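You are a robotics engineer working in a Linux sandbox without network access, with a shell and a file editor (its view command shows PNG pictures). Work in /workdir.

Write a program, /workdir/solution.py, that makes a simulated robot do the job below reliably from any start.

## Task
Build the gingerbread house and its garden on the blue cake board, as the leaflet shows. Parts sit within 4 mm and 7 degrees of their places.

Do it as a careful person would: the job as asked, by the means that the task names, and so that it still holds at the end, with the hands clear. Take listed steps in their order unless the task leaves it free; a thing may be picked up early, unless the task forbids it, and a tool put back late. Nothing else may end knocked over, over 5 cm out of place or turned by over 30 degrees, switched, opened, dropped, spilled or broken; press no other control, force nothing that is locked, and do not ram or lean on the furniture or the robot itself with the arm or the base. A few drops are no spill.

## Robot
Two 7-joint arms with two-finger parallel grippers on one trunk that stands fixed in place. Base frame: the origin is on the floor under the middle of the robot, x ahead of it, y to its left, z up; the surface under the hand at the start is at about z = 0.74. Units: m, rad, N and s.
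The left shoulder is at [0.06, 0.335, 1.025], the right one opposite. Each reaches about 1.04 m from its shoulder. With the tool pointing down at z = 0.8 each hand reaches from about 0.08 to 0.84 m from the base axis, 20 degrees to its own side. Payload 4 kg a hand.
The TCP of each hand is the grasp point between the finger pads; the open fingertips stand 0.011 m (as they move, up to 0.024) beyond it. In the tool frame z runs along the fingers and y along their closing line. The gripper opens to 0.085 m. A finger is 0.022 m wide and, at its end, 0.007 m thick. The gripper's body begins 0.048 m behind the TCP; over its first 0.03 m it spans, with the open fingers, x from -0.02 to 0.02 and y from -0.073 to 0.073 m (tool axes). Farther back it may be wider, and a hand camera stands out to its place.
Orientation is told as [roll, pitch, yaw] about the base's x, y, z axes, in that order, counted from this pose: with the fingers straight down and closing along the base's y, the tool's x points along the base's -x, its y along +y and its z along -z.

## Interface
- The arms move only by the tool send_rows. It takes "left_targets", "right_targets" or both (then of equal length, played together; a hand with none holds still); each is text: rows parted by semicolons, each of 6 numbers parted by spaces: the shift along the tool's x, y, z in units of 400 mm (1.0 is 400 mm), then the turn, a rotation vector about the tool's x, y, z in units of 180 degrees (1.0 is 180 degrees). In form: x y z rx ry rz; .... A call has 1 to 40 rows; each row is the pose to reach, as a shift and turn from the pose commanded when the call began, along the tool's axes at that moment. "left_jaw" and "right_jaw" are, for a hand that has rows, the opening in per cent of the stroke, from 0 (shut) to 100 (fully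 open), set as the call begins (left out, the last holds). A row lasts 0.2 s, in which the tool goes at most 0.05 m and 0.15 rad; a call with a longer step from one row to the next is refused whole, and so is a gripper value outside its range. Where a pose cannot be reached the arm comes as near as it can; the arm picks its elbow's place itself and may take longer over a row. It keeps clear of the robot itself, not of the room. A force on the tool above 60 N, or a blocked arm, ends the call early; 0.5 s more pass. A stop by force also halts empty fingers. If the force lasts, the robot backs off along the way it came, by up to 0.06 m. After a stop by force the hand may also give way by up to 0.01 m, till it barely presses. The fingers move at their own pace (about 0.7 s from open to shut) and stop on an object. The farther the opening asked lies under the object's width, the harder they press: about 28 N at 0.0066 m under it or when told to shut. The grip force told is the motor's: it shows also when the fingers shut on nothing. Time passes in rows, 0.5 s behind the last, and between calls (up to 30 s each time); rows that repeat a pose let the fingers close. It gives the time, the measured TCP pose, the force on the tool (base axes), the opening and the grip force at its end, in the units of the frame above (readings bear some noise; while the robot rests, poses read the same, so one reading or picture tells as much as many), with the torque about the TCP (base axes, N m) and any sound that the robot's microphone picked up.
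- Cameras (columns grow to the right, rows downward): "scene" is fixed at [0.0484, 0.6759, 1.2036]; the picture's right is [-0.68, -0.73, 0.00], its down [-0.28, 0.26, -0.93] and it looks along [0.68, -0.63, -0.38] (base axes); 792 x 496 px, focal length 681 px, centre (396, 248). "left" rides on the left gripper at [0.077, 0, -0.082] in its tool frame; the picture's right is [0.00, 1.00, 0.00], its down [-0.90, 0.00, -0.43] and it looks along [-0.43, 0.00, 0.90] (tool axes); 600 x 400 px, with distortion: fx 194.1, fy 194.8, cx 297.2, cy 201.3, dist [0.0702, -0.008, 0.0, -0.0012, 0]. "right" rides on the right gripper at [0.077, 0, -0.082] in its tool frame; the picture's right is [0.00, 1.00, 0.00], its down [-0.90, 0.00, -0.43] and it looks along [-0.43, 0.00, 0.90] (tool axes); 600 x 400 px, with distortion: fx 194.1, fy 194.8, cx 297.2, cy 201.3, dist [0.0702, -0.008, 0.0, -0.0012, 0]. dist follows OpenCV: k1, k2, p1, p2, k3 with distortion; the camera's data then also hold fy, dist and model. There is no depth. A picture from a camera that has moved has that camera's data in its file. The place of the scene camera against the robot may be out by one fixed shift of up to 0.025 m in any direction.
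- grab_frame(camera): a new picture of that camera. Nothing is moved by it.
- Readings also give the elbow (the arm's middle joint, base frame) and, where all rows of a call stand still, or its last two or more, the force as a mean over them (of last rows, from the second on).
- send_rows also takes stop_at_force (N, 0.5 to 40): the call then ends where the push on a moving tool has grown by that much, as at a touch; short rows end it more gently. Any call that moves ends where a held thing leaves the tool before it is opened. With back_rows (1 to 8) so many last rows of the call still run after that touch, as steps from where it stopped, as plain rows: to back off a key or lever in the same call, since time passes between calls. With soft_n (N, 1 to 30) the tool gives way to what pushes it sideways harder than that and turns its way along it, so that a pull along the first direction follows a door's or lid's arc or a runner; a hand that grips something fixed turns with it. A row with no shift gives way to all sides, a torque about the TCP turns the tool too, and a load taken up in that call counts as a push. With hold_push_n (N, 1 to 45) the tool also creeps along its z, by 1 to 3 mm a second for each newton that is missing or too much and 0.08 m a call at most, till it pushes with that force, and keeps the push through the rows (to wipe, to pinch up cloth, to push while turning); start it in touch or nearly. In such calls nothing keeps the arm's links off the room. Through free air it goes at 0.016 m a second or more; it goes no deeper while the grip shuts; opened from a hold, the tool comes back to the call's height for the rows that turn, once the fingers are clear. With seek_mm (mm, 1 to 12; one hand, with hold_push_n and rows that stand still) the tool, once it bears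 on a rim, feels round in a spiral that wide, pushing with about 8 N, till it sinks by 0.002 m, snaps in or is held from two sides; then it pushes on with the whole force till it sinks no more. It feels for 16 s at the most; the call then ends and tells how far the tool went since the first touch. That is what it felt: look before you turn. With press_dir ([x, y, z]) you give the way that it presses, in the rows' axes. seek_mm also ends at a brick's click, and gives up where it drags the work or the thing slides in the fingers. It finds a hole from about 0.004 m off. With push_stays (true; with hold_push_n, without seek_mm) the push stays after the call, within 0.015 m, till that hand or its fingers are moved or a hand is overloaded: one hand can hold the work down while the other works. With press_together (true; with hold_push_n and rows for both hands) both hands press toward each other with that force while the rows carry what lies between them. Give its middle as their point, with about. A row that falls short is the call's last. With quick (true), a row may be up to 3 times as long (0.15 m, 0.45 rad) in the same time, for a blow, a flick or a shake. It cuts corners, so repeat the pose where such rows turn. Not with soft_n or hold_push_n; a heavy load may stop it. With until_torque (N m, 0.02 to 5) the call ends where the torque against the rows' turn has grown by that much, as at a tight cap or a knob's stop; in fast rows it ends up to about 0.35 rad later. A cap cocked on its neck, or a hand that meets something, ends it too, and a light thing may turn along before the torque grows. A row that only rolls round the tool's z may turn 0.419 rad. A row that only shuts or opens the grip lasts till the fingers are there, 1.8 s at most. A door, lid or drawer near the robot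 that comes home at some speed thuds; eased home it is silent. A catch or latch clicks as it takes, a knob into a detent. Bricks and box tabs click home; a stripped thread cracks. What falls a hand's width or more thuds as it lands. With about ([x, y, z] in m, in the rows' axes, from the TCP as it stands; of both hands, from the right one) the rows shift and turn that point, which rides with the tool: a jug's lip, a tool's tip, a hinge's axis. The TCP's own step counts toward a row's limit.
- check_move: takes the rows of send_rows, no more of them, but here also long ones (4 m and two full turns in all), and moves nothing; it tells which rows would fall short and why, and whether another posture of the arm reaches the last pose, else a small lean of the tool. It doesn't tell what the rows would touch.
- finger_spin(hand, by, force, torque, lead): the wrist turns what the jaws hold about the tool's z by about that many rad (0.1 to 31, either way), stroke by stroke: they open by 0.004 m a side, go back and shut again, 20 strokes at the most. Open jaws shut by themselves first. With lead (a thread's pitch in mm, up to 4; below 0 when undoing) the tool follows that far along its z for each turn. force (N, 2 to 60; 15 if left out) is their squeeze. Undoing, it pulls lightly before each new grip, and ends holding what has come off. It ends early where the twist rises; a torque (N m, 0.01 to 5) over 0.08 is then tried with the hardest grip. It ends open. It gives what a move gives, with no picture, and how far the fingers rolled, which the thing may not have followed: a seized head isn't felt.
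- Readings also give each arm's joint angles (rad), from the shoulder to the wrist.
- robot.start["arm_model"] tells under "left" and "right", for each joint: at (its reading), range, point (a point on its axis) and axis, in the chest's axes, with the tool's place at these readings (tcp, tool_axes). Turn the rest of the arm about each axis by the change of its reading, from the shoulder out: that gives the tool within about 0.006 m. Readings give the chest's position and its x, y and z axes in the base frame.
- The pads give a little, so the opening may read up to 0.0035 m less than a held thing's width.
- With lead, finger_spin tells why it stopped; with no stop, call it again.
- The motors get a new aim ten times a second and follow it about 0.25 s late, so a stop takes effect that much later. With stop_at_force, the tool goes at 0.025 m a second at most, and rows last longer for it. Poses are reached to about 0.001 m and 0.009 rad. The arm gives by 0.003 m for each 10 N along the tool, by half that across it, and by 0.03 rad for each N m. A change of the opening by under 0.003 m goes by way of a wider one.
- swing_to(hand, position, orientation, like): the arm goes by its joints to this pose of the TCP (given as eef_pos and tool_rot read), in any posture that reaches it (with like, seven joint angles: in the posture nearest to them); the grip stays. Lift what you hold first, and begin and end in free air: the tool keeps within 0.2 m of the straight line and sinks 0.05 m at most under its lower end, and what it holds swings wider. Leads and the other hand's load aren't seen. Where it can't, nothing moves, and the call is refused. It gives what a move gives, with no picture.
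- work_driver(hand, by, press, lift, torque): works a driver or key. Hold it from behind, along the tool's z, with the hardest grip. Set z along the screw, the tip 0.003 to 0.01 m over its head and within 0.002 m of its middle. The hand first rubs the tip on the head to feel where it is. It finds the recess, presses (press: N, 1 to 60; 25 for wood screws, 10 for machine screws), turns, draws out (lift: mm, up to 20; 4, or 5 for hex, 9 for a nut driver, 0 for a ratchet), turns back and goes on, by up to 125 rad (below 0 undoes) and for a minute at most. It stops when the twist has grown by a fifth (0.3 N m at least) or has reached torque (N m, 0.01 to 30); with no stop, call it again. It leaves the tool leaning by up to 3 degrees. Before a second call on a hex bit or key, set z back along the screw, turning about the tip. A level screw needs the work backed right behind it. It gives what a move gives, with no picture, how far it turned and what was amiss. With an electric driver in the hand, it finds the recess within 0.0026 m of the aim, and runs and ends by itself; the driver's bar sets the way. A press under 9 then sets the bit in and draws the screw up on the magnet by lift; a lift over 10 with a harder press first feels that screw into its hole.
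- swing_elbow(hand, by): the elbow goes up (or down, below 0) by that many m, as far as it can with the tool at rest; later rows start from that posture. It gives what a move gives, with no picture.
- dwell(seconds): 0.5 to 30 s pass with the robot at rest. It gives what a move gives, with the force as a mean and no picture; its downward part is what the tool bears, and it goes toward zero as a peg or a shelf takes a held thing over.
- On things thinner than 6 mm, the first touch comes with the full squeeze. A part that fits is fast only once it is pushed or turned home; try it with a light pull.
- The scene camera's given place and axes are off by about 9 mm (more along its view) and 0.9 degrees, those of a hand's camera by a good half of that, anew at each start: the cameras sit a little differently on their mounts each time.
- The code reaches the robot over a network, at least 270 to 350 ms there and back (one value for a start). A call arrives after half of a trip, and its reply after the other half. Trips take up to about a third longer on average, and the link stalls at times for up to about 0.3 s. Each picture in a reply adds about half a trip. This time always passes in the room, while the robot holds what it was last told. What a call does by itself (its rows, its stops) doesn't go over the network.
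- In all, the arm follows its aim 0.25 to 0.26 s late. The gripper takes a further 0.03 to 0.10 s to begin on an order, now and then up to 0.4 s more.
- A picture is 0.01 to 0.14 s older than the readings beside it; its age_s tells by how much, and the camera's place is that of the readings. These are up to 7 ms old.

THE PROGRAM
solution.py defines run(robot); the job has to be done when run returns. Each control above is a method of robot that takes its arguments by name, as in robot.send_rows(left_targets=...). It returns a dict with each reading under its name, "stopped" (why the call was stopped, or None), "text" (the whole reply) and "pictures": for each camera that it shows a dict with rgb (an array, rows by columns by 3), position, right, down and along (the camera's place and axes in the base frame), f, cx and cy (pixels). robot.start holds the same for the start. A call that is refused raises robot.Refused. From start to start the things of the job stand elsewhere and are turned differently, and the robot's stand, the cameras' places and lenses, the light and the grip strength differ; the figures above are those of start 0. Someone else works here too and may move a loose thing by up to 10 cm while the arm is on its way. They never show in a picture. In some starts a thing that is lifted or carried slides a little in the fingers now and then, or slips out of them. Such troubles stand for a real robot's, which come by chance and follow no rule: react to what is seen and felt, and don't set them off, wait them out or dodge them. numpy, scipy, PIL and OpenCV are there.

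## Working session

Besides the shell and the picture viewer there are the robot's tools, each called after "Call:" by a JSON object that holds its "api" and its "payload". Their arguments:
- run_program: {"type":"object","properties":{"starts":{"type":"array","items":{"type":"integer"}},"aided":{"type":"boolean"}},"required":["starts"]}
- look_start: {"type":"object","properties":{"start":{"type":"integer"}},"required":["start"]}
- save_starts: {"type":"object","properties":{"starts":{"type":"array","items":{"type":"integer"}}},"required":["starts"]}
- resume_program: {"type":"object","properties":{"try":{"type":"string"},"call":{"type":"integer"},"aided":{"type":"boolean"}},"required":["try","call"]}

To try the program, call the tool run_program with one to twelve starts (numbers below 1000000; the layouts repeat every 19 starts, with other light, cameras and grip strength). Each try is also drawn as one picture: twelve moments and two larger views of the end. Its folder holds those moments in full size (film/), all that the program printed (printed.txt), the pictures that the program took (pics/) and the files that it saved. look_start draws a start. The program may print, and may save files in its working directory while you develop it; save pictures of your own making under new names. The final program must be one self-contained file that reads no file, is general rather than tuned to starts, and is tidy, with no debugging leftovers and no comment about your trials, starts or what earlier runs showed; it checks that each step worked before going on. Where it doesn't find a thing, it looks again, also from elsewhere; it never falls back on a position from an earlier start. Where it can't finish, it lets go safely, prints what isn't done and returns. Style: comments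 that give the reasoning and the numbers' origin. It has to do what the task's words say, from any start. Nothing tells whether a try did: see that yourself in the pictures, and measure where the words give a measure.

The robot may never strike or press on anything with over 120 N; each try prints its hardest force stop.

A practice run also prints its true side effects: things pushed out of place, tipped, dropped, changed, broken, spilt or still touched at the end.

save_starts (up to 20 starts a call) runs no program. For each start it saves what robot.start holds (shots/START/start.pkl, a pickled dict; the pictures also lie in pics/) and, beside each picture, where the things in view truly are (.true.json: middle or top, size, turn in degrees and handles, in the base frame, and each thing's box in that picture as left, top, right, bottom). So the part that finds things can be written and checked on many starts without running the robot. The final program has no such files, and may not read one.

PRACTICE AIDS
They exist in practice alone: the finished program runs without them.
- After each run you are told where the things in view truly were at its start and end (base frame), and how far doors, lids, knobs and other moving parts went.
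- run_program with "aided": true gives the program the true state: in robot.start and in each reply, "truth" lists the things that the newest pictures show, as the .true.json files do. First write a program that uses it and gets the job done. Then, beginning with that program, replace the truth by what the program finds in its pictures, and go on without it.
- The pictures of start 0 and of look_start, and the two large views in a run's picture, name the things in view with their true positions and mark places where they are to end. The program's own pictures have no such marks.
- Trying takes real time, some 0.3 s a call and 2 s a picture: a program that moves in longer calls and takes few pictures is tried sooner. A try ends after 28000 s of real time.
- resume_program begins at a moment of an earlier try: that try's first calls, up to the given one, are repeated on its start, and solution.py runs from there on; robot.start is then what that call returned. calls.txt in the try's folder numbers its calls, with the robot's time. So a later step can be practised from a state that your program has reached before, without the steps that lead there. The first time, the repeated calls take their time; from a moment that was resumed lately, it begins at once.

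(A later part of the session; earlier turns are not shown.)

```bash
cd /workdir; cat src/80_job*
```

```text
# ----------------------------------------------------------------------------------------- job

HANDOVER = 3    # the cost of a handover, in the units of the grasps' costs
AIMLESS = 30    # and that of taking a part with no plan for the rest


class Job(Scene):
    """Takes the parts to their places."""

    def __init__(self, robot):
        super().__init__(robot)
        self.fewest, self.failures = np.inf, 0      # the fewest open places so far, and the troubles since
        self.attempts = 0                           # to pass a part on since it was gripped
        self.draws = []                             # how far left of its middle the board was gripped to draw it
        self.hemmed = None                          # the part for whose sake its neighbours are being taken away

    def misfit(self, body, place):
        """How far a part is from a place on the board; 1 is the task's 4 mm, or 5.5 of its 7 degrees.

        A part either stands upright or leans on its beads or its ring, by a little over 7 degrees. A
        lollipop's ball, which is then 6 mm aside, tells which far better than its thin stick does.
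        """
        errors = inv(self.board.pose @ place @ body.shape.alike) @ body.place()
        points = np.array([NONE, body.shape.middle])
        if body.shape is LOLLIPOP:
            foot, ball = norm(carried(errors[0], LOLLIPOP.keys) - LOLLIPOP.keys, axis=1)
            return max(foot / 10, ball / 4)
        angles = np.degrees(norm(twist(errors)[:, 3:], axis=1))
        return np.maximum(norm(carried(errors, points) - points, axis=-1).max(1) / 4, angles / 5.5).min()

    def open_places(self):
        """For each step its places that have no part yet, the farthest first. An accepted part has all the limit."""
        for body in self.parts():
            body.seat = next((place for step in STEPS for shape, place in step if shape is body.shape
                              and self.misfit(body, place) < (1.1 if body.seat is place else .9)), None)
        seats = [body.seat for body in self.parts()]
        return [sorted([(shape, place) for shape, place in step if not any(seat is place for seat in seats)],
                       key=lambda pair: -(self.board.pose @ pair[1])[0, 3]) for step in STEPS]

    def recount(self, point):
        """Also looks closely at each part that is near its place but seems not to sit; far pictures may mislead.

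        A part that is not found holds the work up only when its turn has come.
        """
        super().recount(point)
        for (shape, place), body in itertools.product(sum(self.open_places(), []), self.parts()):
            if body.shape is shape and body.seat is None and self.misfit(body, place) < 2.5:
                body.loosen(3, .1)
                self.inspect(self.nearer_arm(body.middle()), body, .7)
                body.seat = place if self.misfit(body, place) < 1 else None
        for shape, _ in sum(self.open_places(), [])[:1]:
            if shape in self.missing():
                raise Trouble(f'the {shape.name} is not to be seen', point)

    def holder(self):
        return next((arm for arm in self.arms if arm.held), None)

    # Planning.

    def sites(self, shape, poses, but, wider=0):
        return {arm: Site(arm, shape, poses, self.things(but), self.table, grasps(shape), wider) for arm in self.arms}

    def sources(self, body):
        """Where each arm can take a part. A standing plate may be leaned a little by the fingers, for more reach."""
        standing = body.shape not in (ROOF, CHIMNEY, LOLLIPOP) and body.pose[2, 2] > .99 and body.seat is None
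        leans = np.array([0, -3, 3, -6, 6] if standing else [0])
        wider = 2 * body.shape.box[1, 2] * np.radians(abs(leans))
        return self.sites(body.shape, body.pose @ spin(leans, X), body, wider)

    def choose(self, shape, sources, targets):
        """The cost, number and arm of the best grasp: one that serves at the place too, else one for a handover."""
        grips, widths, own = grasps(shape)

        def varied(size):
            return own + size * (1 + unit(grips[:, :3, 2] + grips[:, :3, 3] / 60) @ unit(RANDOM.normal(size=3)))

        costs = varied(min(self.failures, 3) / 2)       # what has failed is tried otherwise
        plans = [(*cheapest(costs, [source, targets[arm]]), arm) for arm, source in sources.items()]
        for size, (arm, source) in itertools.product((0, 1.5, 3, 3, 5), sources.items()):
            if min(plan[0] for plan in plans) > HANDOVER + 2 + size and np.isfinite(source.least).any():
                cost, last = cheapest(varied(size), [targets[arm.other]])
                if cost < np.inf:
                    cost, first = cheapest(costs, [source, Meeting(shape, grips[last], widths[last])], 400)
                    plans.append((cost + HANDOVER + own[last] + targets[arm.other].cost(last), first, arm))
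        if min(plan[0] for plan in plans) == np.inf:
            plans = [(*cheapest(costs + AIMLESS, [source]), arm) for arm, source in sources.items()]
        return min(plans, key=lambda plan: plan[0])

    def easiest(self, body, holds, things, floor):
        """The cost, number and site of the best of these grasps of a body, whatever is to follow."""
        sites = [Site(arm, body.shape, body.pose[None], things, floor, holds) for arm in self.arms]
        costs = holds[2] + RANDOM.uniform(0, min(self.failures, 3), len(holds[2]))
        return min([(*cheapest(costs, [site]), site) for site in sites], key=lambda plan: plan[0])

    def hemmer(self, body, holds):
        """The part that must go first so that a hand gets at this one, of the latest step that helps; or None."""
        near = [other for other in self.parts() if other is not body and norm(other.middle() - body.middle()) < 130]
        near.sort(key=lambda other: -PARTS.index(other.shape) if other.seat is not None else -np.inf)
        return next((other for count, other in enumerate(near, 1)
                     if self.easiest(body, holds, self.things(body, *near[:count]), self.table)[0] < np.inf), None)

    def landing(self, arm, goals):
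        """What it costs to put the held part at one of the poses as it lies in the hand, the best pose and its lift.

        Where the hand has no room otherwise, the part goes in 2 degrees aslant; all slots have that much play.
        """
        for poses in (goals, np.concatenate([goals @ spin(lean, X) for lean in (-2, 2)])):
            site = Site(arm, arm.held.shape, poses, self.things(), self.table, (inv(arm.held.pose)[None], [arm.width]))
            if site.cost(0) < np.inf:
                break
        return site.cost(0), poses[site.best[0][1]], site.lift

    def spots(self, count):
        """Random points on the table; it surely lies between the corners of the board and the racks."""
        corners = np.vstack([carried(body.pose, body.shape.keys) for body in self.bodies if body.shape in BASES])
        a, b = RANDOM.choice(corners, (2, count))
        return (a + (b - a) * RANDOM.uniform(.1, .9, (count, 1))) * (1, 1, 0) + self.table * Z

    def stations(self, giver, grip, width):
        """Yields poses of the giver's tool at which the other hand can take over: low, and not above the board."""
        count, body, taker = 20000, giver.held, giver.other
        second = body.pose @ grip
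        places = self.spots(count) + np.outer(RANDOM.uniform(70, 260, count), Z)
        turns = frame(RANDOM.normal(0, .35, (count, 3)) - Z, RANDOM.normal(size=(count, 3)), places)
        tools = turns @ inv(frame(Z + second[:3, 2], second[:3, 2], carried(body.pose, body.shape.middle[None])[0]))
        cost = sum(np.maximum(arm.strain(at), arm.strain(backed(at, 1.5)))
                   for arm, at in ((giver, tools), (taker, tools @ second)))
        above_board = ramp(norm((places - self.board.pose[:3, 3])[:, :2], axis=1), 200, 100)
        cost += (places[:, 2] - self.table) / 150 + above_board
        for tool in tools[np.argsort(cost)[:min(600, np.isfinite(cost).sum())]]:
            seconds = backed(tool @ second, [0, 1])
            rooms = giver.room(backed(tool, [0, 1]), self.things(), self.table, 2, seconds).min(0)
            least = min(rooms[0], gap(gripper(opening(width)), seconds, self.things(), self.table, 2).min())
            if least > 14 and rooms[2] > 40 and not giver.crossed(tool[None], seconds)[0]:
                yield tool

    # Handling.

    def expect_slide(self, arm):
        """The pads keep a part from moving across them, but it may have slid or turned between them."""
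        pads = inv(arm.held.pose) @ shift((0, 0, fingertip(arm.width) - 8))
        arm.held.doubt = seen_from(pads, spreads((4, 1, 4), (.06, .12, .06)))

    def take(self, arm, body, grip, width, wider=0, lean=np.eye(4)):
        """Shuts the hand on a part, looking on the way whether it is still there."""
        before, views = body.place(), []
        arm.jaws(opening(width + wider))
        for share in (2.5, 1):
            tool = arm.within(backed(before @ lean @ grip, share))
            if share == 1 or arm.strain(tool) < np.inf and arm.room(tool[None], self.things(), self.table)[0, 0] > 12:
                self.go(arm, tool)
                views = [arm.picture()]
                self.audit(views)
        body.doubt = body.doubt + seen_from(shift(body.shape.middle), spreads(1, .01))
        seen = measure(body, views, self.bodies) or credit(body, views, self.bodies)[0] > .2
        if not seen or body.shape.apart(body.place(), before) > 4:
            raise Trouble(f'the {body.shape.name} is not where the hand was to take it', body.middle())
        tool = body.place() @ lean @ grip
        arm.settle(backed(tool))
        try:
            if not arm.line(tool, 5, stop_at_force=7):
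                arm.settle(tool)
            elif norm((arm.tool - tool)[:3, 3]) < 2.5:      # a fingertip is on the table
                arm.line(shift(1.5 * Z) @ arm.tool)
            else:
                raise Trouble(f'the hand met something on its way to the {body.shape.name}', body.middle())
            arm.jaws(0)
            if not -4 < arm.width - width < 2.5:
                raise Trouble(f'the fingers shut to {arm.width:.1f} mm on the {body.shape.name}, not {width:.1f}',
                              body.middle())
        except Trouble:
            arm.jaws(opening(width + wider))
            arm.line(backed(tool), 8)
            raise
        off = (inv(arm.tool) @ tool)[:3, 3] * (1, 0, 1)     # the fingers centre the part between them
        arm.held, body.arm, body.pose, body.seat = body, arm, shift(off) @ inv(grip), None
        self.expect_slide(arm)
        self.attempts = 0

    def let_go(self, arm, at_first=0):
        """Opens the hand, at first by only so many mm, and draws it back."""
        body, arm.held, width = arm.held, None, arm.width
        if body.arm is arm:
            body.arm, body.pose = None, body.place()
        arm.jaws(width + at_first)
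        arm.jaws(opening(width + 1))
        if arm.line(backed(arm.tool), 6):
            raise Trouble(f'the {arm.name} hand met something as it left the {body.shape.name}', body.middle())

    def seize(self, body, site, k):
        """Takes a body by grasp k of a site."""
        twin = site.best[k][1]
        self.make_room(site.arm, shift(np.outer((0, 1), site.lift)) @ site.tools[twin, k])
        self.take(site.arm, body, site.grips[k], site.widths[k], site.wider[twin], inv(body.pose) @ site.poses[twin])

    def pick(self, bodies, goals, depth=0):
        """Takes up the one of these like parts that is easiest to bring to one of the goals.

        A fallen part is taken in any way that holds it, and one that is hemmed in is first freed of a neighbour.
        """
        shape, plans = bodies[0].shape, []
        for body in bodies:
            if blur_of(shape, body.doubt) > 1.2:
                body.loosen(3, .06)
                self.inspect(self.nearer_arm(body.middle()), body, .8)
            sources = self.sources(body)
            cost, k, arm = self.choose(shape, sources, self.sites(shape, goals, body))
            plans.append((cost, k, sources[arm], body))
            if cost < 2:
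                break
        cost, k, site, body = min(plans, key=lambda plan: plan[0])
        neighbour = self.blocker(shape, body.pose, [body], unit(site.lift))
        if not neighbour and (cost > AIMLESS + 6 or cost > 8 and self.failures > 3):
            holds = rough_grasps(shape, body.pose, self.arms)
            rough = self.easiest(body, holds, self.things(body), self.table)
            if rough[0] < cost - AIMLESS or rough[0] < np.inf and self.failures > 3 and RANDOM.random() < .5:
                cost, k, site = rough
            neighbour = cost == np.inf and self.hemmer(body, holds)
        if neighbour and depth < 3:
            self.hemmed = self.hemmed or body
            return self.pick([neighbour], self.board.pose @ self.aside(neighbour) @ neighbour.shape.alike, depth + 1)
        if cost == np.inf:
            raise Trouble(f'no hand can take the {shape.name} where it lies', body.middle())
        self.seize(body, site, k)
        if site.arm.line(shift(site.lift) @ site.arm.tool, 6):
            raise Trouble(f'the {shape.name} does not come free')

    def hand_over(self, giver, grip, width):
        body, taker = giver.held, giver.other
        self.park(taker)
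        if not any(self.reach(giver, tool) for tool in itertools.islice(self.stations(giver, grip, width), 5)):
            raise Trouble(f'there is no room to hand the {body.shape.name} over')
        self.expect_slide(giver)
        self.inspect(taker, body, .7, [giver.picture()])
        tool = body.place() @ grip
        room = Meeting(body.shape, inv(body.pose), giver.width).room(grip, width)
        if room > 1 and taker.strain(backed(tool, [0, 1])).max() < np.inf:
            self.take(taker, body, grip, width)
            self.let_go(giver)

    def put(self, arm, place, exact):
        """Holds the part over its place, measures it against the board, lowers it by touch and lets go if it sits."""
        body, eye = arm.held, arm.other

        def stops(goals):
            cost, goal, lift = self.landing(arm, goals)
            if cost == np.inf:
                raise Trouble(f'the {body.shape.name} cannot be set down as it lies in the hand')
            tool = goal @ inv(body.pose)
            return np.array([shift(lift) @ tool, tool, backed(tool)])

        busy = stops(self.board.pose @ place @ body.shape.alike)
        self.make_room(arm, busy)
        self.go(arm, busy[0])
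        self.expect_slide(arm)
        if exact or self.attempts < 6:
            views = self.inspect(eye, body, .65, [arm.picture()], busy)
            self.audit(views)
            if not self.follow(self.board, views):
                raise Trouble('the cake board is not where it was', self.board.middle())
            # Fitted together, part and board share what is left of the cameras' errors.
            self.expect_slide(arm)
            self.board.loosen((3, 3, .4), (.001, .001, .02))
            fit(views, [self.board, body], self.bodies, (2, 2, 2))
        goals = self.board.pose @ place @ body.shape.alike
        turns = norm(twist(inv(goals) @ body.place())[:, 3:], axis=1)
        if turns.min() > .3:
            raise Trouble(f'the {body.shape.name} has turned so far in the fingers that the hand must come anew')
        busy = above, tool, _ = stops(goals[turns < turns.min() + .15])
        if np.any(eye.room(eye.tool[None], [], self.table, 1, busy) < MARGINS / 2):
            self.park(eye)
        arm.settle(above)
        self.lower(arm, tool, 40 if not exact else 2.3 if body.shape is LOLLIPOP else 1.5)
        try:
            if exact:
                self.confirm(arm, place, busy)
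        except Trouble:
            arm.line(above, 4)
            raise
        # A drop, or a push of 3 mm at the ball, tips a lollipop. So it has been lowered till it surely
        # bears on the board, and the fingers stay close round it while it comes to rest.
        self.let_go(arm, 3.3 if exact and body.shape is LOLLIPOP else 0)
        body.loosen(1.2, .03)
        views = [eye.picture(), arm.picture()]
        self.follow(self.board, views)
        self.audit(views)
        seen = measure(body, views, self.bodies) and blur_of(body.shape, body.doubt) <= 1.5
        if not seen or exact and self.misfit(body, place) > .6:
            body.loosen(1.5, .04)
            self.inspect(arm, body, .7, views)
        if exact and self.misfit(body, place) > .9:
            raise Trouble(f'the {body.shape.name} does not sit', body.middle())

    def confirm(self, arm, place, busy):
        """Makes sure that the part in the hand has gone home, and has not just turned in the fingers."""
        body, eye = arm.held, arm.other
        self.expect_slide(arm)
        known, views = (body.pose, body.doubt), [eye.picture(), arm.picture()]
        self.follow(self.board, views)
        seen = measure(body, views, self.bodies) and blur_of(body.shape, body.doubt) <= 2
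        if not seen or self.misfit(body, place) > .75:
            body.pose, body.doubt = known
            self.inspect(eye, body, 1.4, views, busy)
        if self.misfit(body, place) > .75 or blur_of(body.shape, body.doubt) > 2.5 + self.failures:
            raise Trouble(f'the {body.shape.name} did not go home', body.middle())

    def lower(self, arm, tool, beyond):
        """Lowers the held part to where the tool is at this pose, or so many mm beyond, till it touches.

        The last 3 mm go so slowly that the arm's lag adds only 4 N.
        """
        entry = headroom(arm.held.shape, tool @ arm.held.pose, self.things(), self.table, 2.5)
        for height, step, force in ((entry, 4, 7), (3, 2.5, 7), (-beyond, 1, 4)):
            if height <= entry and arm.line(shift(height * Z) @ tool, step, stop_at_force=force):
                return

    def bring(self, bodies, place, exact=True):
        """The next move in bringing one of these like parts to a place: picking up, handing over or putting down."""
        shape, arm = bodies[0].shape, self.holder()
        goals = self.board.pose @ place @ shape.alike
        if not arm:
            return self.pick(bodies, goals)
        direct = self.landing(arm, goals)[0] + 2 * self.attempts
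        self.attempts += 1
        if direct > 2 * HANDOVER + 1 and self.attempts < 5:
            meeting = Meeting(shape, inv(arm.held.pose), arm.width)
            cost, k, _ = self.choose(shape, {arm.other: meeting}, self.sites(shape, goals, arm.held))
            if cost + HANDOVER < min(direct, AIMLESS):
                return self.hand_over(arm, meeting.grips[k], meeting.widths[k])
        if direct > AIMLESS / 2 and exact:      # it is put down, to be taken up in another way
            place, exact = self.aside(arm.held), False
        self.put(arm, place, exact)

    def aside(self, body):
        """A free place beside the board where a part can rest, if it is held then as it lies in the hand.

        One that lies askew in the hand may also be set down on its lowest corner, to sink flat from there.
        """
        shape, count = body.shape, 400
        tilts = {ROOF: [90], LOLLIPOP: [79]}.get(shape, [0, 0, 90])
        rests = spin(RANDOM.choice(tilts, count), X)
        askew = (np.arange(count) % 4 == 0) & bool(body.arm)
        rests[askew] = pose(body.place()[:3, :3])
        poses = spin(RANDOM.uniform(0, 360, count)) @ rests
        poses = shift(self.spots(count) + np.outer(3 * askew - carried(poses, shape.skin)[..., 2].min(1), Z)) @ poses
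        rooms = gap(shape, poses, self.things(body), every=3)
        for tray in self.bodies:
            if shape is ROOF and tray.shape is TRAY:    # too big for most gaps, it can lie across the two strips there
                across = np.linspace((5, 204.5, 13.5), (175, 204.5, 13.5), count // 20)
                poses[1::20] = tray.pose @ shift(across) @ spin(90, X)
                rooms[1::20] = gap(shape, poses[1::20], self.things(body, tray), every=3)
        free = np.flatnonzero(rooms >= 15)
        if not len(free):
            raise Trouble(f'there is no room to put the {shape.name} aside')
        hands = frame(-Z, X, poses[free, :3, 3] + 30 * Z)
        free = free[np.argsort(gap(gripper(40), hands, self.things(body), every=9) < 15, kind='stable')][:30]
        costs = [self.landing(body.arm, at @ shape.alike)[0] if body.arm else 0 for at in poses[free]]
        return inv(self.board.pose) @ poses[free[np.argmin(costs + np.where(askew, 8, -2 * poses[:, 2, 2])[free])]]

    def blocker(self, shape, at, but, way=Z):
        """The part that must go first so that a shape can sink to this pose or rise from it; None if there is none."""
        for body in sorted(self.parts(), key=lambda body: -body.middle()[2]):
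            loose = body.seat is None
            there = body.pose if loose else self.board.pose @ body.seat
            least = 0 if loose else -2.5    # seated parts are meant to touch
            if body not in but and gap(shape, leaving(at, way)[::2], [(body.shape, there)]).min() < least:
                return self.blocker(body.shape, there, [*but, body]) or body
        return None

    def draw_board(self, places):
        """Draws the board nearer by a lollipop's ring if it is so far that a hand would have to lean into the house.

        That begins with places 770 mm ahead. It comes at most 40 mm nearer than it stood at first, to stay within 5 cm.
        """
        board, before = self.board, self.board.pose
        if max((before @ place)[0, 3] for _, place in places) < 770 or len(self.draws) > 3:
            return False
        others = [(body.shape, body.pose) for body in self.bodies if not self.over(board, before, body.middle())]
        steps = np.arange(0, self.first_place[0] - before[0, 3] - 41, -5)
        gaps = gap(BOARD, shift(np.outer(steps, X)) @ before, others)
        way = 5 * np.cumprod(gaps[1:] > np.minimum(gaps[:1] - 1, 5)).sum()
        if way < 15:
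            return False
        # The pads' lowest corner stays 2 mm above the board. Drawn by a ring far beside its middle
        # the board turns, so it then comes half the way by each ring.
        rings = [place for shape, place in sum(STEPS, []) if shape is LOLLIPOP]
        rings, yaws, leans = zip(*itertools.product(rings, range(0, 360, 15), range(-30, 31, 10)))
        heights = 2 + 11 * abs(np.sin(np.radians(leans)))
        tips = shift(np.outer(heights, Z)) @ rings @ spin(yaws) @ spin(leans, Y) @ frame(-Z, X)
        sides = (before @ tips - before)[:, 1, 3]
        holds = tips @ shift(-fingertip(15) * Z), np.full(len(tips), 15), abs(sides + sum(self.draws)) / 40
        cost, k, site = self.easiest(board, holds, self.things(board), before[2, 3])
        self.draws.append(sides[k])
        way = way if abs(sides[k]) < 50 else min(way, 25)
        if cost < np.inf:
            self.seize(board, site, k)
            try:
                site.arm.line(shift(-way * X) @ site.arm.aim, 3, stop_at_force=20)
            finally:
                self.let_go(site.arm)
                self.carry(board, before)
            self.recount(board.middle())
        return True

    def advance(self):
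        """Makes the next move; returns False when all parts sit."""
        places = sum(self.open_places(), [])
        if len(places) < self.fewest:
            self.fewest, self.failures = len(places), 0
        if not places:
            return False
        self.unwind()
        (shape, place), arm = places[0], self.holder()
        if not arm and self.draw_board(places):
            return True
        if self.hemmed in self.parts():
            body = arm.held if arm else self.hemmed
            self.bring([body], self.aside(body), exact=False)
            return True
        self.hemmed = None
        loose = [body for body in self.parts() if body.seat is None]
        strays = [body for body in loose if self.over(self.board, self.board.pose, body.middle(), 10)]
        likes = [arm.held] if arm else [body for body in strays if body.shape is shape][:1]
        likes = likes or [body for body in loose if body.shape is shape]
        if not likes:
            raise Trouble(f'no {shape.name} is in sight', self.board.middle())
        obstacle = self.blocker(shape, self.board.pose @ place, likes)
        if not arm:
            obstacle = obstacle or next((body for body in strays if body.shape is not shape), None)
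        if arm and (obstacle or arm.held.shape is not shape):
            self.bring(likes, self.aside(arm.held), exact=False)
        elif obstacle:
            self.bring([obstacle], self.aside(obstacle), exact=False)
        else:
            self.bring(likes, place)
        return True

    def recover(self, trouble):
        """Finds out how things stand after a trouble."""
        for arm in self.arms:
            if arm.held:
                body, arm.held = arm.held, None
                arm.jaws(0)     # so that the fingers have had time to shut, if they are empty
                if arm.width > 3:
                    arm.held = body
                else:
                    self.bodies.remove(body)
        self.unwind()
        if trouble.point is not None or self.missing():
            self.recount(self.board.middle() if trouble.point is None else trouble.point)

    def build(self):
        """Goes on till a last look shows all parts seated, or till too much has failed in a row."""
        trouble, checked = None, False
        while self.failures < 14:
            try:
                if not self.known:
                    self.explore()
                elif trouble:
                    self.recover(trouble)
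                trouble = None
                if self.advance():
                    checked = False
                    self.failures += .2     # so that moves which lead nowhere come to an end too
                elif checked:
                    return
                else:
                    self.recount(self.board.middle())
                    checked = True
            except Exception as error:      # a sum that fails must not leave a part in the hand either
                print(f'Trouble: {error}.')
                trouble = error if isinstance(error, Trouble) else Trouble(str(error))
                self.failures += 1

    def finish(self):
        """Puts down what is still held, takes both hands away and tells what is not done."""
        for arm in self.arms:
            for _ in range(3):
                with suppress(Trouble):
                    if arm.held:
                        self.put(arm, self.aside(arm.held), exact=False)
            with suppress(Trouble):
                if arm.held:    # with no way to a free place, it is set on whatever is below
                    arm.line(shift((self.table - arm.tool[2, 3]) * Z) @ arm.tool, 3, stop_at_force=4)
                    self.let_go(arm)
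        for arm in self.arms * 2:
            with suppress(Trouble):
                self.park(arm)
        names = [shape.name for step in (self.open_places() if self.known else STEPS) for shape, _ in step]
        print('Not in place: ' + ', '.join(names) + '.' if names else 'All parts sit in their places.')


def run(robot):
    job = Job(robot)
    job.build()
    job.finish()
```

```bash
cd /workdir; cat src/70_scene.py
```

```text
# --------------------------------------------------------------------------------------- scene

# Each hand's first look round, as the left one makes it: the TCP, the camera's bearing from it and the
# tool's lean away from the robot. All are above the leaflet's top and, together, show each spot twice.
SURVEY = [((450, 170, 1010), 270, 0), ((620, 330, 1020), 270, 0), ((470, 450, 1010), 280, 0), ((640, 420, 1020), 20, 0),
          ((490, 380, 1010), 90, 0), ((620, 170, 1030), 90, 25), ((500, -20, 1020), 90, 10)]
TABLE_ZONE = (280, -750), (1020, 750)
# All parts, in the order in which they are searched for: the chimney last, since its shape fits into the others.
KIT = [WALL, DOOR, WINDOW, ROOF, FORKED, POINTED, FENCE, GATE, LOLLIPOP,
       WALL, ROOF, FORKED, POINTED, FENCE, LOLLIPOP, CHIMNEY]


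class Scene:
    """What stands on the table, and the ways to find it out."""

    def __init__(self, robot):
        self.arms = left, right = Arm(robot, 'left'), Arm(robot, 'right')
        left.other, right.other = right, left
        self.table, self.bodies, self.known = 740, [], False
        self.board = self.first_place = None

    def things(self, *but):
        return [(body.shape, body.pose) for body in self.bodies if body.arm is None and body not in but]

    def parts(self):
        """The parts that no hand holds."""
        return [body for body in self.bodies if body.shape in PARTS and body.arm is None]

    def missing(self):
        shapes = [body.shape for body in self.bodies]
        return [shape for k, shape in enumerate(KIT) if KIT[:k].count(shape) >= shapes.count(shape)]

    def nearer_arm(self, point):
        """The arm that is to look at a point: one with a free hand, and of two the nearer."""
        return min(self.arms, key=lambda arm: (arm.held is not None, norm(arm.shoulder - point)))

    def reach(self, arm, goal):
        """Takes the tool to a pose by a free way; returns False if there is none."""
        for _ in range(3):
            legs = arm.route(goal, self.things(), self.table)
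            if legs is None or arm.travel(legs):
                return legs is not None
            self.unwind()
        return False

    def go(self, arm, goal):
        """Takes the tool to a pose; the other arm makes room if it must and holds nothing."""
        if not (self.reach(arm, goal) or self.park(arm.other) and self.reach(arm, goal)):
            raise Trouble(f'the {arm.name} arm has no free way')

    def home(self, arm):
        """A place on the arm's own side, high above everything."""
        return frame(-Z, X, (400, 600 * arm.side, 980))

    def park(self, arm):
        """Takes an empty hand home, after the other if that is in its way; returns whether it moved."""
        def homeward(arm):
            home = self.home(arm)
            legs = not arm.held and norm((arm.tool - home)[:3, 3]) > 20 and arm.route(home, self.things(), self.table)
            return legs and arm.travel(legs)

        went = homeward(arm)
        return bool(homeward(arm.other) and homeward(arm) if went is None else went)

    def make_room(self, arm, busy):
        """Sends the other hand away if it is in the way of the arm at these poses."""
        if not len(self.clear(arm.other, arm.other.tool[None], self.table, busy)):
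            self.park(arm.other)

    def unwind(self):
        """Gets both arms back into the posture that all plans are made for; failing that, they go on as they are."""
        for arm in self.arms:
            for remedy in (lambda: self.park(arm.other), lambda: arm.unbend(self.things(), self.table),
                           lambda: self.park(arm), lambda: arm.swing(self.home(arm))):
                with suppress(Trouble):
                    if arm.wound():
                        remedy()

    def survey(self):
        views = []
        for arm in self.arms:
            if not arm.held:
                self.park(arm.other)
                for place, bearing, lean in SURVEY:
                    turned = spin(-lean, Y) @ spin(bearing * arm.side) @ frame(-Z, X)
                    if self.reach(arm, shift(np.multiply(place, (1, arm.side, 1))) @ turned):
                        arm.jaws(85)
                        views.append(arm.picture())
        return views

    def viewpoints(self, arm, target, near, far, floor, busy=None):
        """Tool poses that are free and have the target in the part of the picture that the fingers leave open.

        They keep clear of the other arm at the busy poses, if given. Those that are easy to get to come first.
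        """
        count = 3000
        turns = frame(RANDOM.normal(0, .55, (count, 3)) * (1, 1, 0) - Z, RANDOM.normal(size=(count, 3)))
        rays = unit(RANDOM.uniform((-.8, -.55, 1), (.8, 0, 1), (count, 3))) * RANDOM.uniform(near, far, (count, 1))
        tools = shift(target - carried(turns @ arm.mount.pose, rays[:, None])[:, 0]) @ turns
        _, _, bend, roll = arm.posture(tools)
        effort = arm.strain(tools) / 2 + abs(roll - arm.joints[6]) / 3 + ramp(bend, .8, .5) + 2 * RANDOM.random(count)
        effort[(tools[:, 2, 3] < floor + 25) | (bend < .45) | arm.crossed(tools, busy)] = np.inf
        return self.clear(arm, tools[np.argsort(effort)[:min(300, np.isfinite(effort).sum())]], floor, busy)

    def clear(self, arm, tools, floor, busy=None):
        """Those of the tool poses that have more than the margins, and from which neither arm traps the other."""
        tools = tools[~arm.crossed(tools, busy)]
        for every in (11, 2):
            tools = tools[np.all(arm.room(tools, self.things(), floor, every, busy) > MARGINS + (2, 4, 15), axis=1)]
        return tools

    def visit(self, arm, tools):
        """Takes a picture from the first of these poses that the arm gets to."""
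        for tool in tools[:8]:
            if np.array_equal(tool, arm.tool) or self.reach(arm, tool):
                return arm.picture()
        raise Trouble(f'the {arm.name} hand finds no place to look from')

    def look_round(self, arm, target, near, views):
        """Looks at a point from as different a side and with as different a turn of the hand as can be.

        Since it is not known where things are, the hand stays higher than a gable, or than a lost part on the roof.
        """
        self.park(arm.other)
        roofed = self.missing() and any(body.shape is ROOF and body.seat is not None for body in self.parts())
        floor = self.table + (150 if roofed else 110)
        tools = self.viewpoints(arm, target, near, 1.45 * near, floor)
        if len(tools) < 5:
            tools = np.concatenate([tools, self.viewpoints(arm, target, 1.4 * near, 2.5 * near, floor)])
        new = [np.min([norm(eye[:3, 3] - view.camera[:3, 3]) / near + norm(eye[:3, :3] - view.camera[:3, :3]) / 2
                       for view in views if view.arm is arm] or [0]) for eye in tools @ arm.mount.pose]
        return self.visit(arm, tools[np.argsort(np.negative(new), kind='stable')])

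    def look_at(self, arm, body, busy=None, stay=False):
        """Looks at a body from where a picture adds most to what is known of it; that may be where the hand is."""
        if busy is None:
            self.park(arm.other)
        near = 90 + .6 * body.shape.radius
        tools = self.viewpoints(arm, body.middle(), near, near + 90, self.table + 20, busy)[:25]
        if len(tools) < 10:
            farther = self.viewpoints(arm, body.middle(), near + 60, near + 250, self.table + 20, busy)
            tools = np.concatenate([tools, farther[:15]])
        if stay:
            tools = np.concatenate([self.clear(arm, arm.tool[None], self.table, busy), tools])
        blurs = [foreseen(arm.view(tool), body, self.bodies) for tool in tools]
        return self.visit(arm, tools[np.argsort(blurs * np.linspace(1, 1.3, len(tools)))])

    def inspect(self, arm, body, sharp, views=(), busy=None):
        """Looks at a part till its pose is known to so many mm, three times at most; returns the views."""
        views, known = list(views), (body.pose, body.doubt)
        for count in range(3):
            views.append(self.look_at(arm, body, busy, stay=not any(view.arm is arm for view in views)))
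            hint, (body.pose, body.doubt) = body.pose if count else None, known
            seen = measure(body, views, self.bodies, hint)
            if seen and blur_of(body.shape, body.doubt) < sharp * (1 + .4 * count):
                break
            if not seen:
                self.audit(views[-1:])
        if not seen:
            raise Trouble(f'the {body.shape.name} is not seen where it should be', body.middle())
        return views

    def audit(self, views):
        """Makes sure that no part has left its place; 150 square pixels are about a tenth of a fence seen from near.

        A plate that has tipped leaves much of its colour in the same pixels, so in doubt its edges must fit too.
        """
        for body in self.parts():
            colours, area = credit(body, views, self.bodies)
            gone = colours < -.55 and area > 150
            if not gone and colours < .6 and area > 1300 and body.seat is not None:
                known = body.pose, body.doubt
                body.loosen(1.5, .03)
                gone = not measure(body, views, self.bodies) or body.shape.apart(body.pose, known[0]) > 6
                body.pose, body.doubt = known
            if gone:
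                raise Trouble(f'the {body.shape.name} is no longer where it was', body.middle())

    def over(self, base, at, point, rim=0):
        """Whether a point is over the board or a rack at this pose."""
        local = carried(inv(at), point[None])[0] - base.shape.middle
        return np.all((abs(local) < np.ptp(base.shape.box, axis=0) / 2 + rim)[:2])

    def carry(self, base, before):
        """Takes along what stood on the board or a rack when that has moved."""
        for body in self.parts():
            if self.over(base, before, body.middle()):
                body.pose = base.pose @ inv(before) @ body.pose

    def follow(self, base, views):
        """Fits the board or a rack anew, since a touch may shift it; returns False if it is not there."""
        before = base.pose
        base.loosen((3, 3, .4), (.001, .001, .02))
        shown, share = fit(views, [base], self.bodies)[0]
        if share < .45 or shown < 30:
            base.pose = before
        self.carry(base, before)
        return share >= .45 or shown < 30

    def calibrate(self, views):
        """Fits the board and both cameras' mounts together; the board may lie either way round."""
        mounts = [arm.mount for arm in self.arms]
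        results = []
        for at in self.board.pose @ spin([0, 180]):
            for shape, reaches in ((BARE_BOARD, (24, 16, 12, 8, 5, 3)), (BOARD, (4, 3, 2, 2))):
                board = Body(shape, at, spreads((20, 20, 3), (.003, .003, .1)))
                for mount in mounts:
                    mount.pose, mount.doubt = MOUNT if shape is BARE_BOARD else mount.pose, spreads((6, 6, 9), .012)
                _, share = fit(views, [board], [], reaches, mounts)[0]
                at = board.pose
            results.append((share, at, [mount.pose for mount in mounts]))
        share, self.board.pose, poses = max(results, key=lambda result: result[0])
        for mount, at in zip(mounts, poses):
            mount.pose = at
        for view in views:
            view.wobble.pose = np.eye(4)
        return share > .65

    def explore(self):
        """Finds the board, the cameras' true places, the leaflet, the racks and all parts."""
        self.bodies = []
        views = self.survey()
        self.board = search_base(BARE_BOARD, views, [], self.table)
        if not self.board:
            raise Trouble('the cake board is not to be seen')
        self.board.shape, centre = BOARD, self.board.pose[:3, 3]
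        # Till it is found, the leaflet is taken to stand right behind the board.
        self.bodies = [leaflet(shift((carried(self.board.pose, BOARD.keys)[:, 0].max(), centre[1], self.table)), 400)]
        close = []
        for arm in self.arms[::-1]:
            for _ in range(4):
                close.append(self.look_round(arm, centre, 190, close))
        if not self.calibrate(close + nearest_views(views, centre, 4)):
            raise Trouble('the cake board does not look as it should')
        self.first_place, self.table = self.board.pose[:3, 3], self.board.pose[2, 3] - 12.5
        views += close
        card = find_leaflet(nearest_views(views, centre + (220, 0, 100), 12), self.table)
        for arm in self.arms * 3:
            if not card:
                views.append(self.look_round(arm, centre + (220, 0, 100), 300, views))
                card = find_leaflet(nearest_views(views, centre + (220, 0, 100), 20), self.table)
        self.bodies = [self.board, card or self.bodies[0]]
        for rack, packed in PACKED.items():
            found = search_base(rack, views, self.bodies, self.table)
            if found:
                self.bodies += [found] + [Body(shape, found.pose @ at) for shape, at in packed]
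        self.update(views)
        self.known = True

    def recount(self, point):
        """Brings all poses up to date and finds what is missing, looking ever farther from the point."""
        spots = [point] + [body.middle() for body in self.bodies if body.shape in BASES]
        views = []
        for spot in [point, None, *spots]:
            if spot is None:
                views += self.survey()
            else:
                arm = self.nearer_arm(spot + RANDOM.normal(0, 100, 3) * bool(views))
                for _ in range(3):
                    views.append(self.look_round(arm, spot * (1, 1, 0) + (self.table + 20) * Z, 210, views))
            views = views[-24:]
            if self.update(views, point if spot is None else spot):
                return

    def update(self, views, point=None):
        """Fits all that the pictures show, and searches them for the parts that they do not bear out.

        A loose part at the point must be borne out even if little of it can be seen. Returns whether
        that is so and no part is missing.
        """
        for base in [body for body in self.bodies if body.shape in BASES]:
            near = nearest_views(views, base.middle(), 5)
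            if len(near) > 1 and not self.follow(base, near):
                before, found = base.pose, search_base(base.shape, views, [], self.table)
                if found and norm((found.pose - before)[:3, 3]) < 150:
                    base.pose = found.pose
                    self.carry(base, before)
        unsure = []
        suspects = [body for body in self.parts()
                    if point is not None and body.seat is None and norm(body.middle() - point) < 10]
        for body in self.parts():
            near = nearest_views(views, body.middle(), 4)
            if body in suspects or credit(body, near, self.bodies)[1] > (400 if body.seat is None else 150):
                body.loosen(*((2, .03) if body.seat is None else (1.2, .02)))
                if not measure(body, near, self.bodies):
                    unsure += [body] if credit(body, near, self.bodies)[0] > 0 else []
                    self.bodies.remove(body)
        # Near the point a part may lie on top of others; elsewhere it lies on the table or a rack.
        zones = [] if point is None else [(point[:2] - 200, point[:2] + 200, self.table + 145)]
        for low, high, top in zones + [(*TABLE_ZONE, self.table + 50)]:
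            for shape in self.missing():
                body = search(shape, views, self.bodies, (*low, self.table + 4), (*high, top), self.table)
                self.bodies += [body] if body else []
        # Colours hardly tell a part that has fallen into its place from its neighbours there; its edges do.
        for shape, place in sum(STEPS, []):
            at = self.board.pose @ place
            taken = any(body.shape is shape and shape.apart(body.pose, at) <= 20 for body in self.parts())
            if shape in self.missing() and not taken:
                body = Body(shape, at, spreads(3, .05))
                seen = measure(body, nearest_views(views, body.middle(), 4), self.bodies)
                self.bodies += [body] if seen and shape.apart(body.pose, at) < 12 else []
        for body in unsure:     # too unclear to fit, but its colours are there, and it is nowhere else
            self.bodies += [body] if body.shape in self.missing() else []
        return not self.missing() and not any(body in unsure and body in self.bodies for body in suspects)
```

```bash
cd /workdir; cat src/30_vision.py
```

```text
# -------------------------------------------------------------------------------------- vision

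# The hand camera in the tool frame, as its pictures give it; the true mount is found at each start.
MOUNT = shift((76.8, 0, -81.4)) @ turn((-.3486, -.3486, 1.5413))
PIXEL = .6      # scatter of one edge point; thrice what is seen, since neighbours err alike


def spreads(shifts, turns):
    """The covariance of a twist with these standard deviations (mm, rad)."""
    return np.diag(np.r_[np.broadcast_to(shifts, 3), np.broadcast_to(turns, 3)] ** 2.)


def seen_from(at, doubt):
    """The covariance of a twist at this pose, as that of a twist at the origin."""
    axes = at[:3, :3]
    change = np.block([[axes, np.cross(at[:3, 3], axes.T).T], [0 * axes, axes]])
    return change @ doubt @ change.T


class Body:
    """A thing and its pose: in the base frame or, while an arm holds it, in that arm's tool frame."""

    def __init__(self, shape, at, doubt=spreads(5, .05)):
        self.shape, self.pose, self.doubt, self.arm, self.seat = shape, at, doubt, None, None

    def place(self, view=None):
        """Its pose in the base frame, now or in a view."""
        if self.arm is None:
            return self.pose
        return (view.tools[self.arm] if view else self.arm.tool) @ self.pose

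    def middle(self):
        return carried(self.place(), self.shape.middle[None])[0]

    def loosen(self, shifts, turns):
        """Allows for its having moved by so much about its middle."""
        self.doubt = seen_from(shift(self.shape.middle), spreads(shifts, turns))


def white_of(rgb):
    """The camera's colour cast, from the bright grey pixels (mostly the table)."""
    pixels = rgb[::4, ::4].reshape(-1, 3).astype(float)
    grey = pixels[(pixels.min(1) > 120) & (pixels.max(1) < 245) & (np.ptp(pixels, axis=1) < 40)]
    return np.median(grey / grey[:, :1], axis=0) if len(grey) > 500 else np.full(3, np.nan)


def looks_of(rgb):
    """How much each pixel has each look (0 to 255), by colour ratios that shade hardly changes."""
    r, g, b = np.moveaxis(rgb + 8, -1, 0)
    warm, rich = np.log(r / g), np.log(r / b)
    maps = np.zeros((PLAIN + 1,) + r.shape, np.float32)
    maps[RED] = ramp(warm - .3 * rich, .35, .6)
    maps[GREEN] = ramp(warm, .18, -.05) * ramp(rich - warm, .35, .55)
    brown = ramp(rich, .25, .5) * ramp(warm, .05, .15) * (1 - maps[RED]) * (1 - maps[GREEN])
    # Biscuit and wood lie on two near curves; this line between them sorts 98 % of their pixels.
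    # Beside green, biscuit is blurred into the colour of wood.
    maps[BISCUIT] = brown * np.maximum(ramp(warm + .57 * b / r, .565, .615), cv2.dilate(maps[GREEN], np.ones((5, 5))))
    maps[WOOD] = brown - maps[BISCUIT]
    maps[BLUE] = ramp(-rich, .35, .6)
    maps[WHITE] = ramp(np.abs(rich), .55, .3) * ramp(b, 50, 90)
    maps[ICING] = ramp(cv2.morphologyEx(b, cv2.MORPH_TOPHAT, np.ones((9, 9))), 10, 45)
    maps[PLAIN] = 1
    return (maps * ramp(np.maximum(r, np.maximum(g, b)), 30, 50) * 255).astype(np.uint8)


class View:
    """Where a hand camera stands and how both hands stand in its way; with a picture once it is taken."""

    def __init__(self, arm, tools, widths, rgb=None):
        self.arm, self.tools, self.rgb = arm, tools, rgb
        self.hands = [(gripper(widths[a]), tools[a]) for a in tools]
        self.wobble, self.covers = Body(None, np.eye(4)), {}

    @cached_property
    def looks(self):
        return looks_of((self.rgb / np.nanmedian(self.arm.whites, axis=0)).astype(np.float32))

    @cached_property
    def likes(self):
        """How far each pixel speaks for each surface; one of no known look, as on a blurred edge, says little."""
        looks = np.moveaxis(self.looks[:PLAIN], 0, -1).astype(np.float32)
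        unknown = np.maximum(255 - looks[..., :ICING].sum(-1, keepdims=True), 0)
        return np.minimum(looks @ LIKE.T + .4 * unknown, 255).astype(np.uint8)

    @cached_property
    def features(self):
        points, marks = cv2.SIFT_create().detectAndCompute(cv2.cvtColor(self.rgb, cv2.COLOR_RGB2GRAY), None)
        return np.array([point.pt for point in points]), marks

    @property
    def camera(self):
        return self.tools[self.arm] @ self.arm.mount.pose @ self.wobble.pose

    def pixels(self, points):
        """Pixels of points in the camera frame, and which of them are in the picture."""
        lens = self.arm.lens
        k1, k2, p1, p2, k3 = lens['dist']
        depth = np.maximum(points[..., 2], 1)
        x, y = points[..., 0] / depth, points[..., 1] / depth
        rr = np.minimum(x * x + y * y, 4)       # the lens formula folds back far outside the picture
        grow = 1 + rr * (k1 + rr * (k2 + rr * k3))
        u = lens['f'] * (x * grow + 2 * p1 * x * y + p2 * (rr + 2 * x * x)) + lens['cx']
        v = lens['fy'] * (y * grow + 2 * p2 * x * y + p1 * (rr + 2 * y * y)) + lens['cy']
        rows, columns = lens['rgb'].shape[:2]
        return np.stack([u, v], -1), (depth > 20) & (u > 3) & (u < columns - 4) & (v > 3) & (v < rows - 4)

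    def rays(self, pixels):
        """The lines of sight of pixels, as unit vectors in the base frame."""
        lens = self.arm.lens
        matrix = np.array([(lens['f'], 0, lens['cx']), (0, lens['fy'], lens['cy']), (0, 0, 1)])
        flat = cv2.undistortPoints(np.array(pixels, float).reshape(-1, 1, 2), matrix, np.array(lens['dist']))[:, 0]
        return unit(np.c_[flat, np.ones(len(flat))]) @ self.camera[:3, :3].T

    def unexplained(self, bodies):
        """The pixels that neither a hand nor one of the bodies covers; the board and racks cover nothing."""
        rows, columns = self.rgb.shape[:2]
        grid = np.mgrid[1.5:columns:4, 1.5:rows:4].T
        eye, far = self.camera[:3, 3], None
        covered = np.zeros(grid.shape[:2], np.uint8)
        for shape, at in self.hands + [(body.shape, body.place(self)) for body in bodies if body.shape not in BASES]:
            if (shape, at.tobytes()) not in self.covers:
                far = eye + 1200 * self.rays(grid) if far is None else far
                self.covers[shape, at.tobytes()] = shape.blocks(carried(inv(at), eye[None])[0], carried(inv(at), far))
            covered |= self.covers[shape, at.tobytes()].reshape(covered.shape)
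        covered = cv2.dilate(cv2.resize(covered, (columns, rows), interpolation=cv2.INTER_NEAREST), np.ones((5, 5)))
        return (covered == 0) & (self.rgb.max(-1) > 40)

    def hidden(self, points, bodies, hands=True):
        """Which points (base frame) lie behind one of the bodies or a hand."""
        eye = self.camera[:3, 3]
        result = np.zeros(len(points), bool)
        for shape, at in self.hands * hands + [(body.shape, body.place(self)) for body in bodies]:
            back = inv(at)
            result[~result] = shape.blocks(carried(back, eye[None])[0], carried(back, points[~result]))
        return result

    def outline(self, body, bodies, every=1):
        """The body's edge points that show in this view, in its frame: places, outward ways, looks."""
        edges = {name: column[::every] for name, column in body.shape.edges.items()}
        at = body.place(self)
        into = inv(self.camera) @ at
        sight = unit(inv(into)[:3, 3] - edges['at'])
        outward = np.cross(edges['tangent'], sight)
        steep = norm(outward, axis=1) > .25     # an edge seen end on has no clear sides
        outward = unit(outward)
        first, second = dot(edges['first'], sight), dot(edges['second'], sight)
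        sharp, line = edges['kind'] == SHARP, edges['kind'] == LINE
        # A sharp edge shows where one of its faces turns away, or where the two differ in look.
        border = (first > .1) & (edges['look'] != edges['other'])
        shows = np.select([sharp, line], [border | (first * second < 0), first > .3], dot(outward, edges['first']) >= 0)
        look = np.where(sharp & ~border & (first < .1), edges['other'], edges['look'])
        toward = np.where((first > 0)[:, None], edges['second'], edges['first'])
        outward[sharp & (dot(outward, toward) < 0)] *= -1
        # The line of sight touches a ball or a rod a little nearer than its middle.
        lean = (edges['radius'] / norm(inv(into)[:3, 3] - edges['at'], axis=1))[:, None]
        radial = outward * np.sqrt(np.maximum(1 - lean ** 2, 0)) + sight * lean
        points = edges['at'] + edges['radius'][:, None] * radial
        keep = np.flatnonzero(shows & steep & (look != PLAIN) & self.pixels(carried(into, points))[1])
        # A point just outside the edge must be in plain view too, or the edge cannot be told.
        beside = carried(at, points[keep] + np.where(line[keep], 0, 1.5)[:, None] * outward[keep])
        lost = self.hidden(beside, bodies)
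        # Nor can biscuit be told against biscuit behind it.
        brown = ~lost & (look[keep] == BISCUIT)
        behind = beside[brown] + 300 * unit(beside[brown] - self.camera[:3, 3])
        lost[brown] = self.hidden(behind, [other for other in bodies if other.shape in PARTS], hands=False)
        # Nor a stick with beads or a ring near it: lines of sight are followed down to 2 mm above the board.
        for board, by in itertools.product([b for b in bodies if b.shape is BOARD and b is not body], (-2, 1.5, 4)):
            white = ~lost & (look[keep] == WHITE)
            near = carried(at, points[keep[white]] + by * outward[keep[white]])
            sights = unit(near - self.camera[:3, 3])
            lengths = (near[:, 2] - board.pose[2, 3] - 2) / np.maximum(-sights[:, 2], .1)
            lost[white] = self.hidden(near + lengths[:, None] * sights, [board], hands=False)
        keep = keep[~lost]
        if self.rgb is not None:    # black pixels are a hand's, where its model falls short
            u, v = (self.pixels(carried(into, points[keep]))[0].T + .5).astype(int)
            keep = keep[self.rgb[v, u].max(-1) > 40]
        return points[keep], outward[keep], look[keep]

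    def slopes(self, body, points, outward):
        """Pixels of edge points, their run per mm outward, and the edges' answers to twists of body and camera."""
        into = inv(self.camera) @ body.place(self)
        seen, seen_outward = carried(into, points), outward @ into[:3, :3].T
        pixels = self.pixels(seen)[0]
        run = (self.pixels(seen + .1 * seen_outward)[0] - pixels) / .1
        scale = norm(run, axis=1, keepdims=True)
        return (pixels, run / scale, scale * np.c_[outward, np.cross(points, outward)],
                -scale * np.c_[seen_outward, np.cross(seen, seen_outward)])

    def offsets(self, pixels, ways, look, reach):
        """How many pixels along its way the picture has each edge, and how clear that edge is (0 to 1)."""
        steps = np.arange(-reach - 2.5, reach + 2.6, .5)
        u, v = np.moveaxis(pixels[:, None] + steps[:, None] * ways[:, None], -1, 0).astype(np.float32)
        rows = len(self.rgb)
        colour = cv2.remap(self.rgb.astype(np.float32), u, v, cv2.INTER_LINEAR, borderMode=cv2.BORDER_REPLICATE)
        line = (look == ICING)[:, None]
        sheet = (np.where(line, BISCUIT, look[:, None]) * rows + np.clip(v, 0, rows - 1)).astype(np.float32)
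        alike = cv2.remap(np.vstack(self.looks), u, sheet, cv2.INTER_LINEAR) / 255

        def near(values, by):
            return values[:, 4 + by:len(steps) - 4 + by]

        blue = colour[..., 2]
        ridge = near(blue, 0) - (near(blue, -4) + near(blue, 4)) / 2
        change = near(colour, 2) - near(colour, -2)
        strength = np.select([line, look[:, None] == GREEN], [ridge, change @ (1, -1, 0)], norm(change, axis=-1))
        # White on the white table shows only by being brighter than its shadow.
        brighter = (look == WHITE)[:, None] * ramp(near(blue, -3) - near(blue, 3), 5, 30)
        inner, outer = np.maximum(near(alike, -3), near(alike, -4)), np.minimum(near(alike, 3), near(alike, 4))
        fits = np.where(line, np.maximum(near(alike, -4), near(alike, 4)),
                        inner * np.maximum(1 - outer / np.maximum(inner, .01), brighter))
        before, here, after = strength[:, :-2], strength[:, 1:-1], strength[:, 2:]
        clear = fits[:, 1:-1] * ramp(here, 8, 40) * ((here >= before) & (here > after))
        best = np.arange(len(pixels)), np.argmax(clear * np.exp(-(steps[5:-5] / reach) ** 2), axis=1)
        bend = np.minimum(before[best] - 2 * here[best] + after[best], -1e-6)
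        return steps[5:-5][best[1]] + .25 * np.clip((before[best] - after[best]) / bend, -2, 2), clear[best]


WOBBLE = spreads(.3, .0015)     # what calibration leaves of a camera's error, anew in each view


def weighed(slopes, trust, look):
    """Least-squares weights of edge points. Blur makes a whole outline seem up to 0.3 pixels too fat or too thin."""
    shared = trust * (look != ICING)
    return slopes.T * trust - np.outer(slopes.T @ shared, shared) / (shared.sum() + 1 / .3 ** 2)


def fit(views, movers, bodies, reaches=(6, 4, 3, 2, 2), mounts=(), start=None):
    """Moves the movers (and mounts) till their edges lie on those in the pictures.

    Each one's pose and doubt count as what is known beforehand, and are replaced by the result.
    The bodies are all that may stand in the way; the first mover may start from another pose.
    Returns for each mover how many of its edge points should show and what share of these was
    found within a pixel.
    """
    unknown = [*movers, *mounts, *(view.wobble for view in views)]
    known = [(u.pose, inv(u.doubt)) for u in (*movers, *mounts)] + [(np.eye(4), inv(WOBBLE))] * len(views)
    columns = {u: np.arange(6 * k, 6 * k + 6) for k, u in enumerate(unknown)}
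    bodies = list({*bodies, *movers})
    outlines = {}
    if start is not None:
        movers[0].pose = start
    for count, reach in enumerate(reaches):
        blocks, tally = [], {mover: np.zeros(2) for mover in movers}
        for view, mover in itertools.product(views, movers):
            if count % 2 == 0:
                outlines[view, mover] = view.outline(mover, bodies)
            points, outward, look = outlines[view, mover]
            if len(points):
                pixels, ways, by_body, by_camera = view.slopes(mover, points, outward)
                offset, clear = view.offsets(pixels, ways, look, reach)
                moving = [mover, view.wobble] + [view.arm.mount] * (view.arm.mount in mounts)
                blocks.append((np.concatenate([columns[u] for u in moving]),
                               np.hstack([by_body, by_camera, by_camera][:len(moving)]), offset, clear, look))
                tally[mover] += len(points), np.sum((clear > .3) & (np.abs(offset) < 1))
        step = np.zeros(6 * len(unknown))
        for tolerance in reach * np.array([1, .5, .3, .2, .2]):
            weight, pull = np.zeros((len(step), len(step))), np.zeros(len(step))
            for u, (before, sure) in zip(unknown, known):
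                weight[np.ix_(columns[u], columns[u])] = sure
                pull[columns[u]] = sure @ twist(inv(u.pose) @ before)
            for index, slopes, offset, clear, look in blocks:
                trust = clear / PIXEL ** 2 / (1 + ((offset - slopes @ step[index]) / tolerance / 2) ** 2) ** 2
                weights = weighed(slopes, trust, look)
                weight[np.ix_(index, index)] += weights @ slopes
                pull[index] += weights @ offset
            step = np.linalg.solve(weight, pull)
        for u in unknown:
            u.pose = u.pose @ untwist(step[columns[u]])
    doubt = inv(weight)
    for u in unknown:
        u.doubt = doubt[np.ix_(columns[u], columns[u])]
    return [(shown, found / max(shown, 1)) for shown, found in tally.values()]


def blur_of(shape, doubt):
    """The standard deviation of the shape's worst known key point."""
    slopes = np.concatenate([np.broadcast_to(np.eye(3), (len(shape.keys), 3, 3)),
                             np.cross(shape.keys[:, None], np.eye(3))], -1)
    return np.sqrt(np.einsum('kij,jl,kil->k', slopes, doubt, slopes).max())


def foreseen(view, body, bodies):
    """The blur that would be left of a body's pose after a picture from this view."""
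    points, outward, look = view.outline(body, bodies, 2)
    slopes = view.slopes(body, points, outward)[2]
    gained = weighed(slopes, np.full(len(look), 1 / PIXEL ** 2), look) @ slopes
    return blur_of(body.shape, inv(inv(body.doubt) + gained))
```

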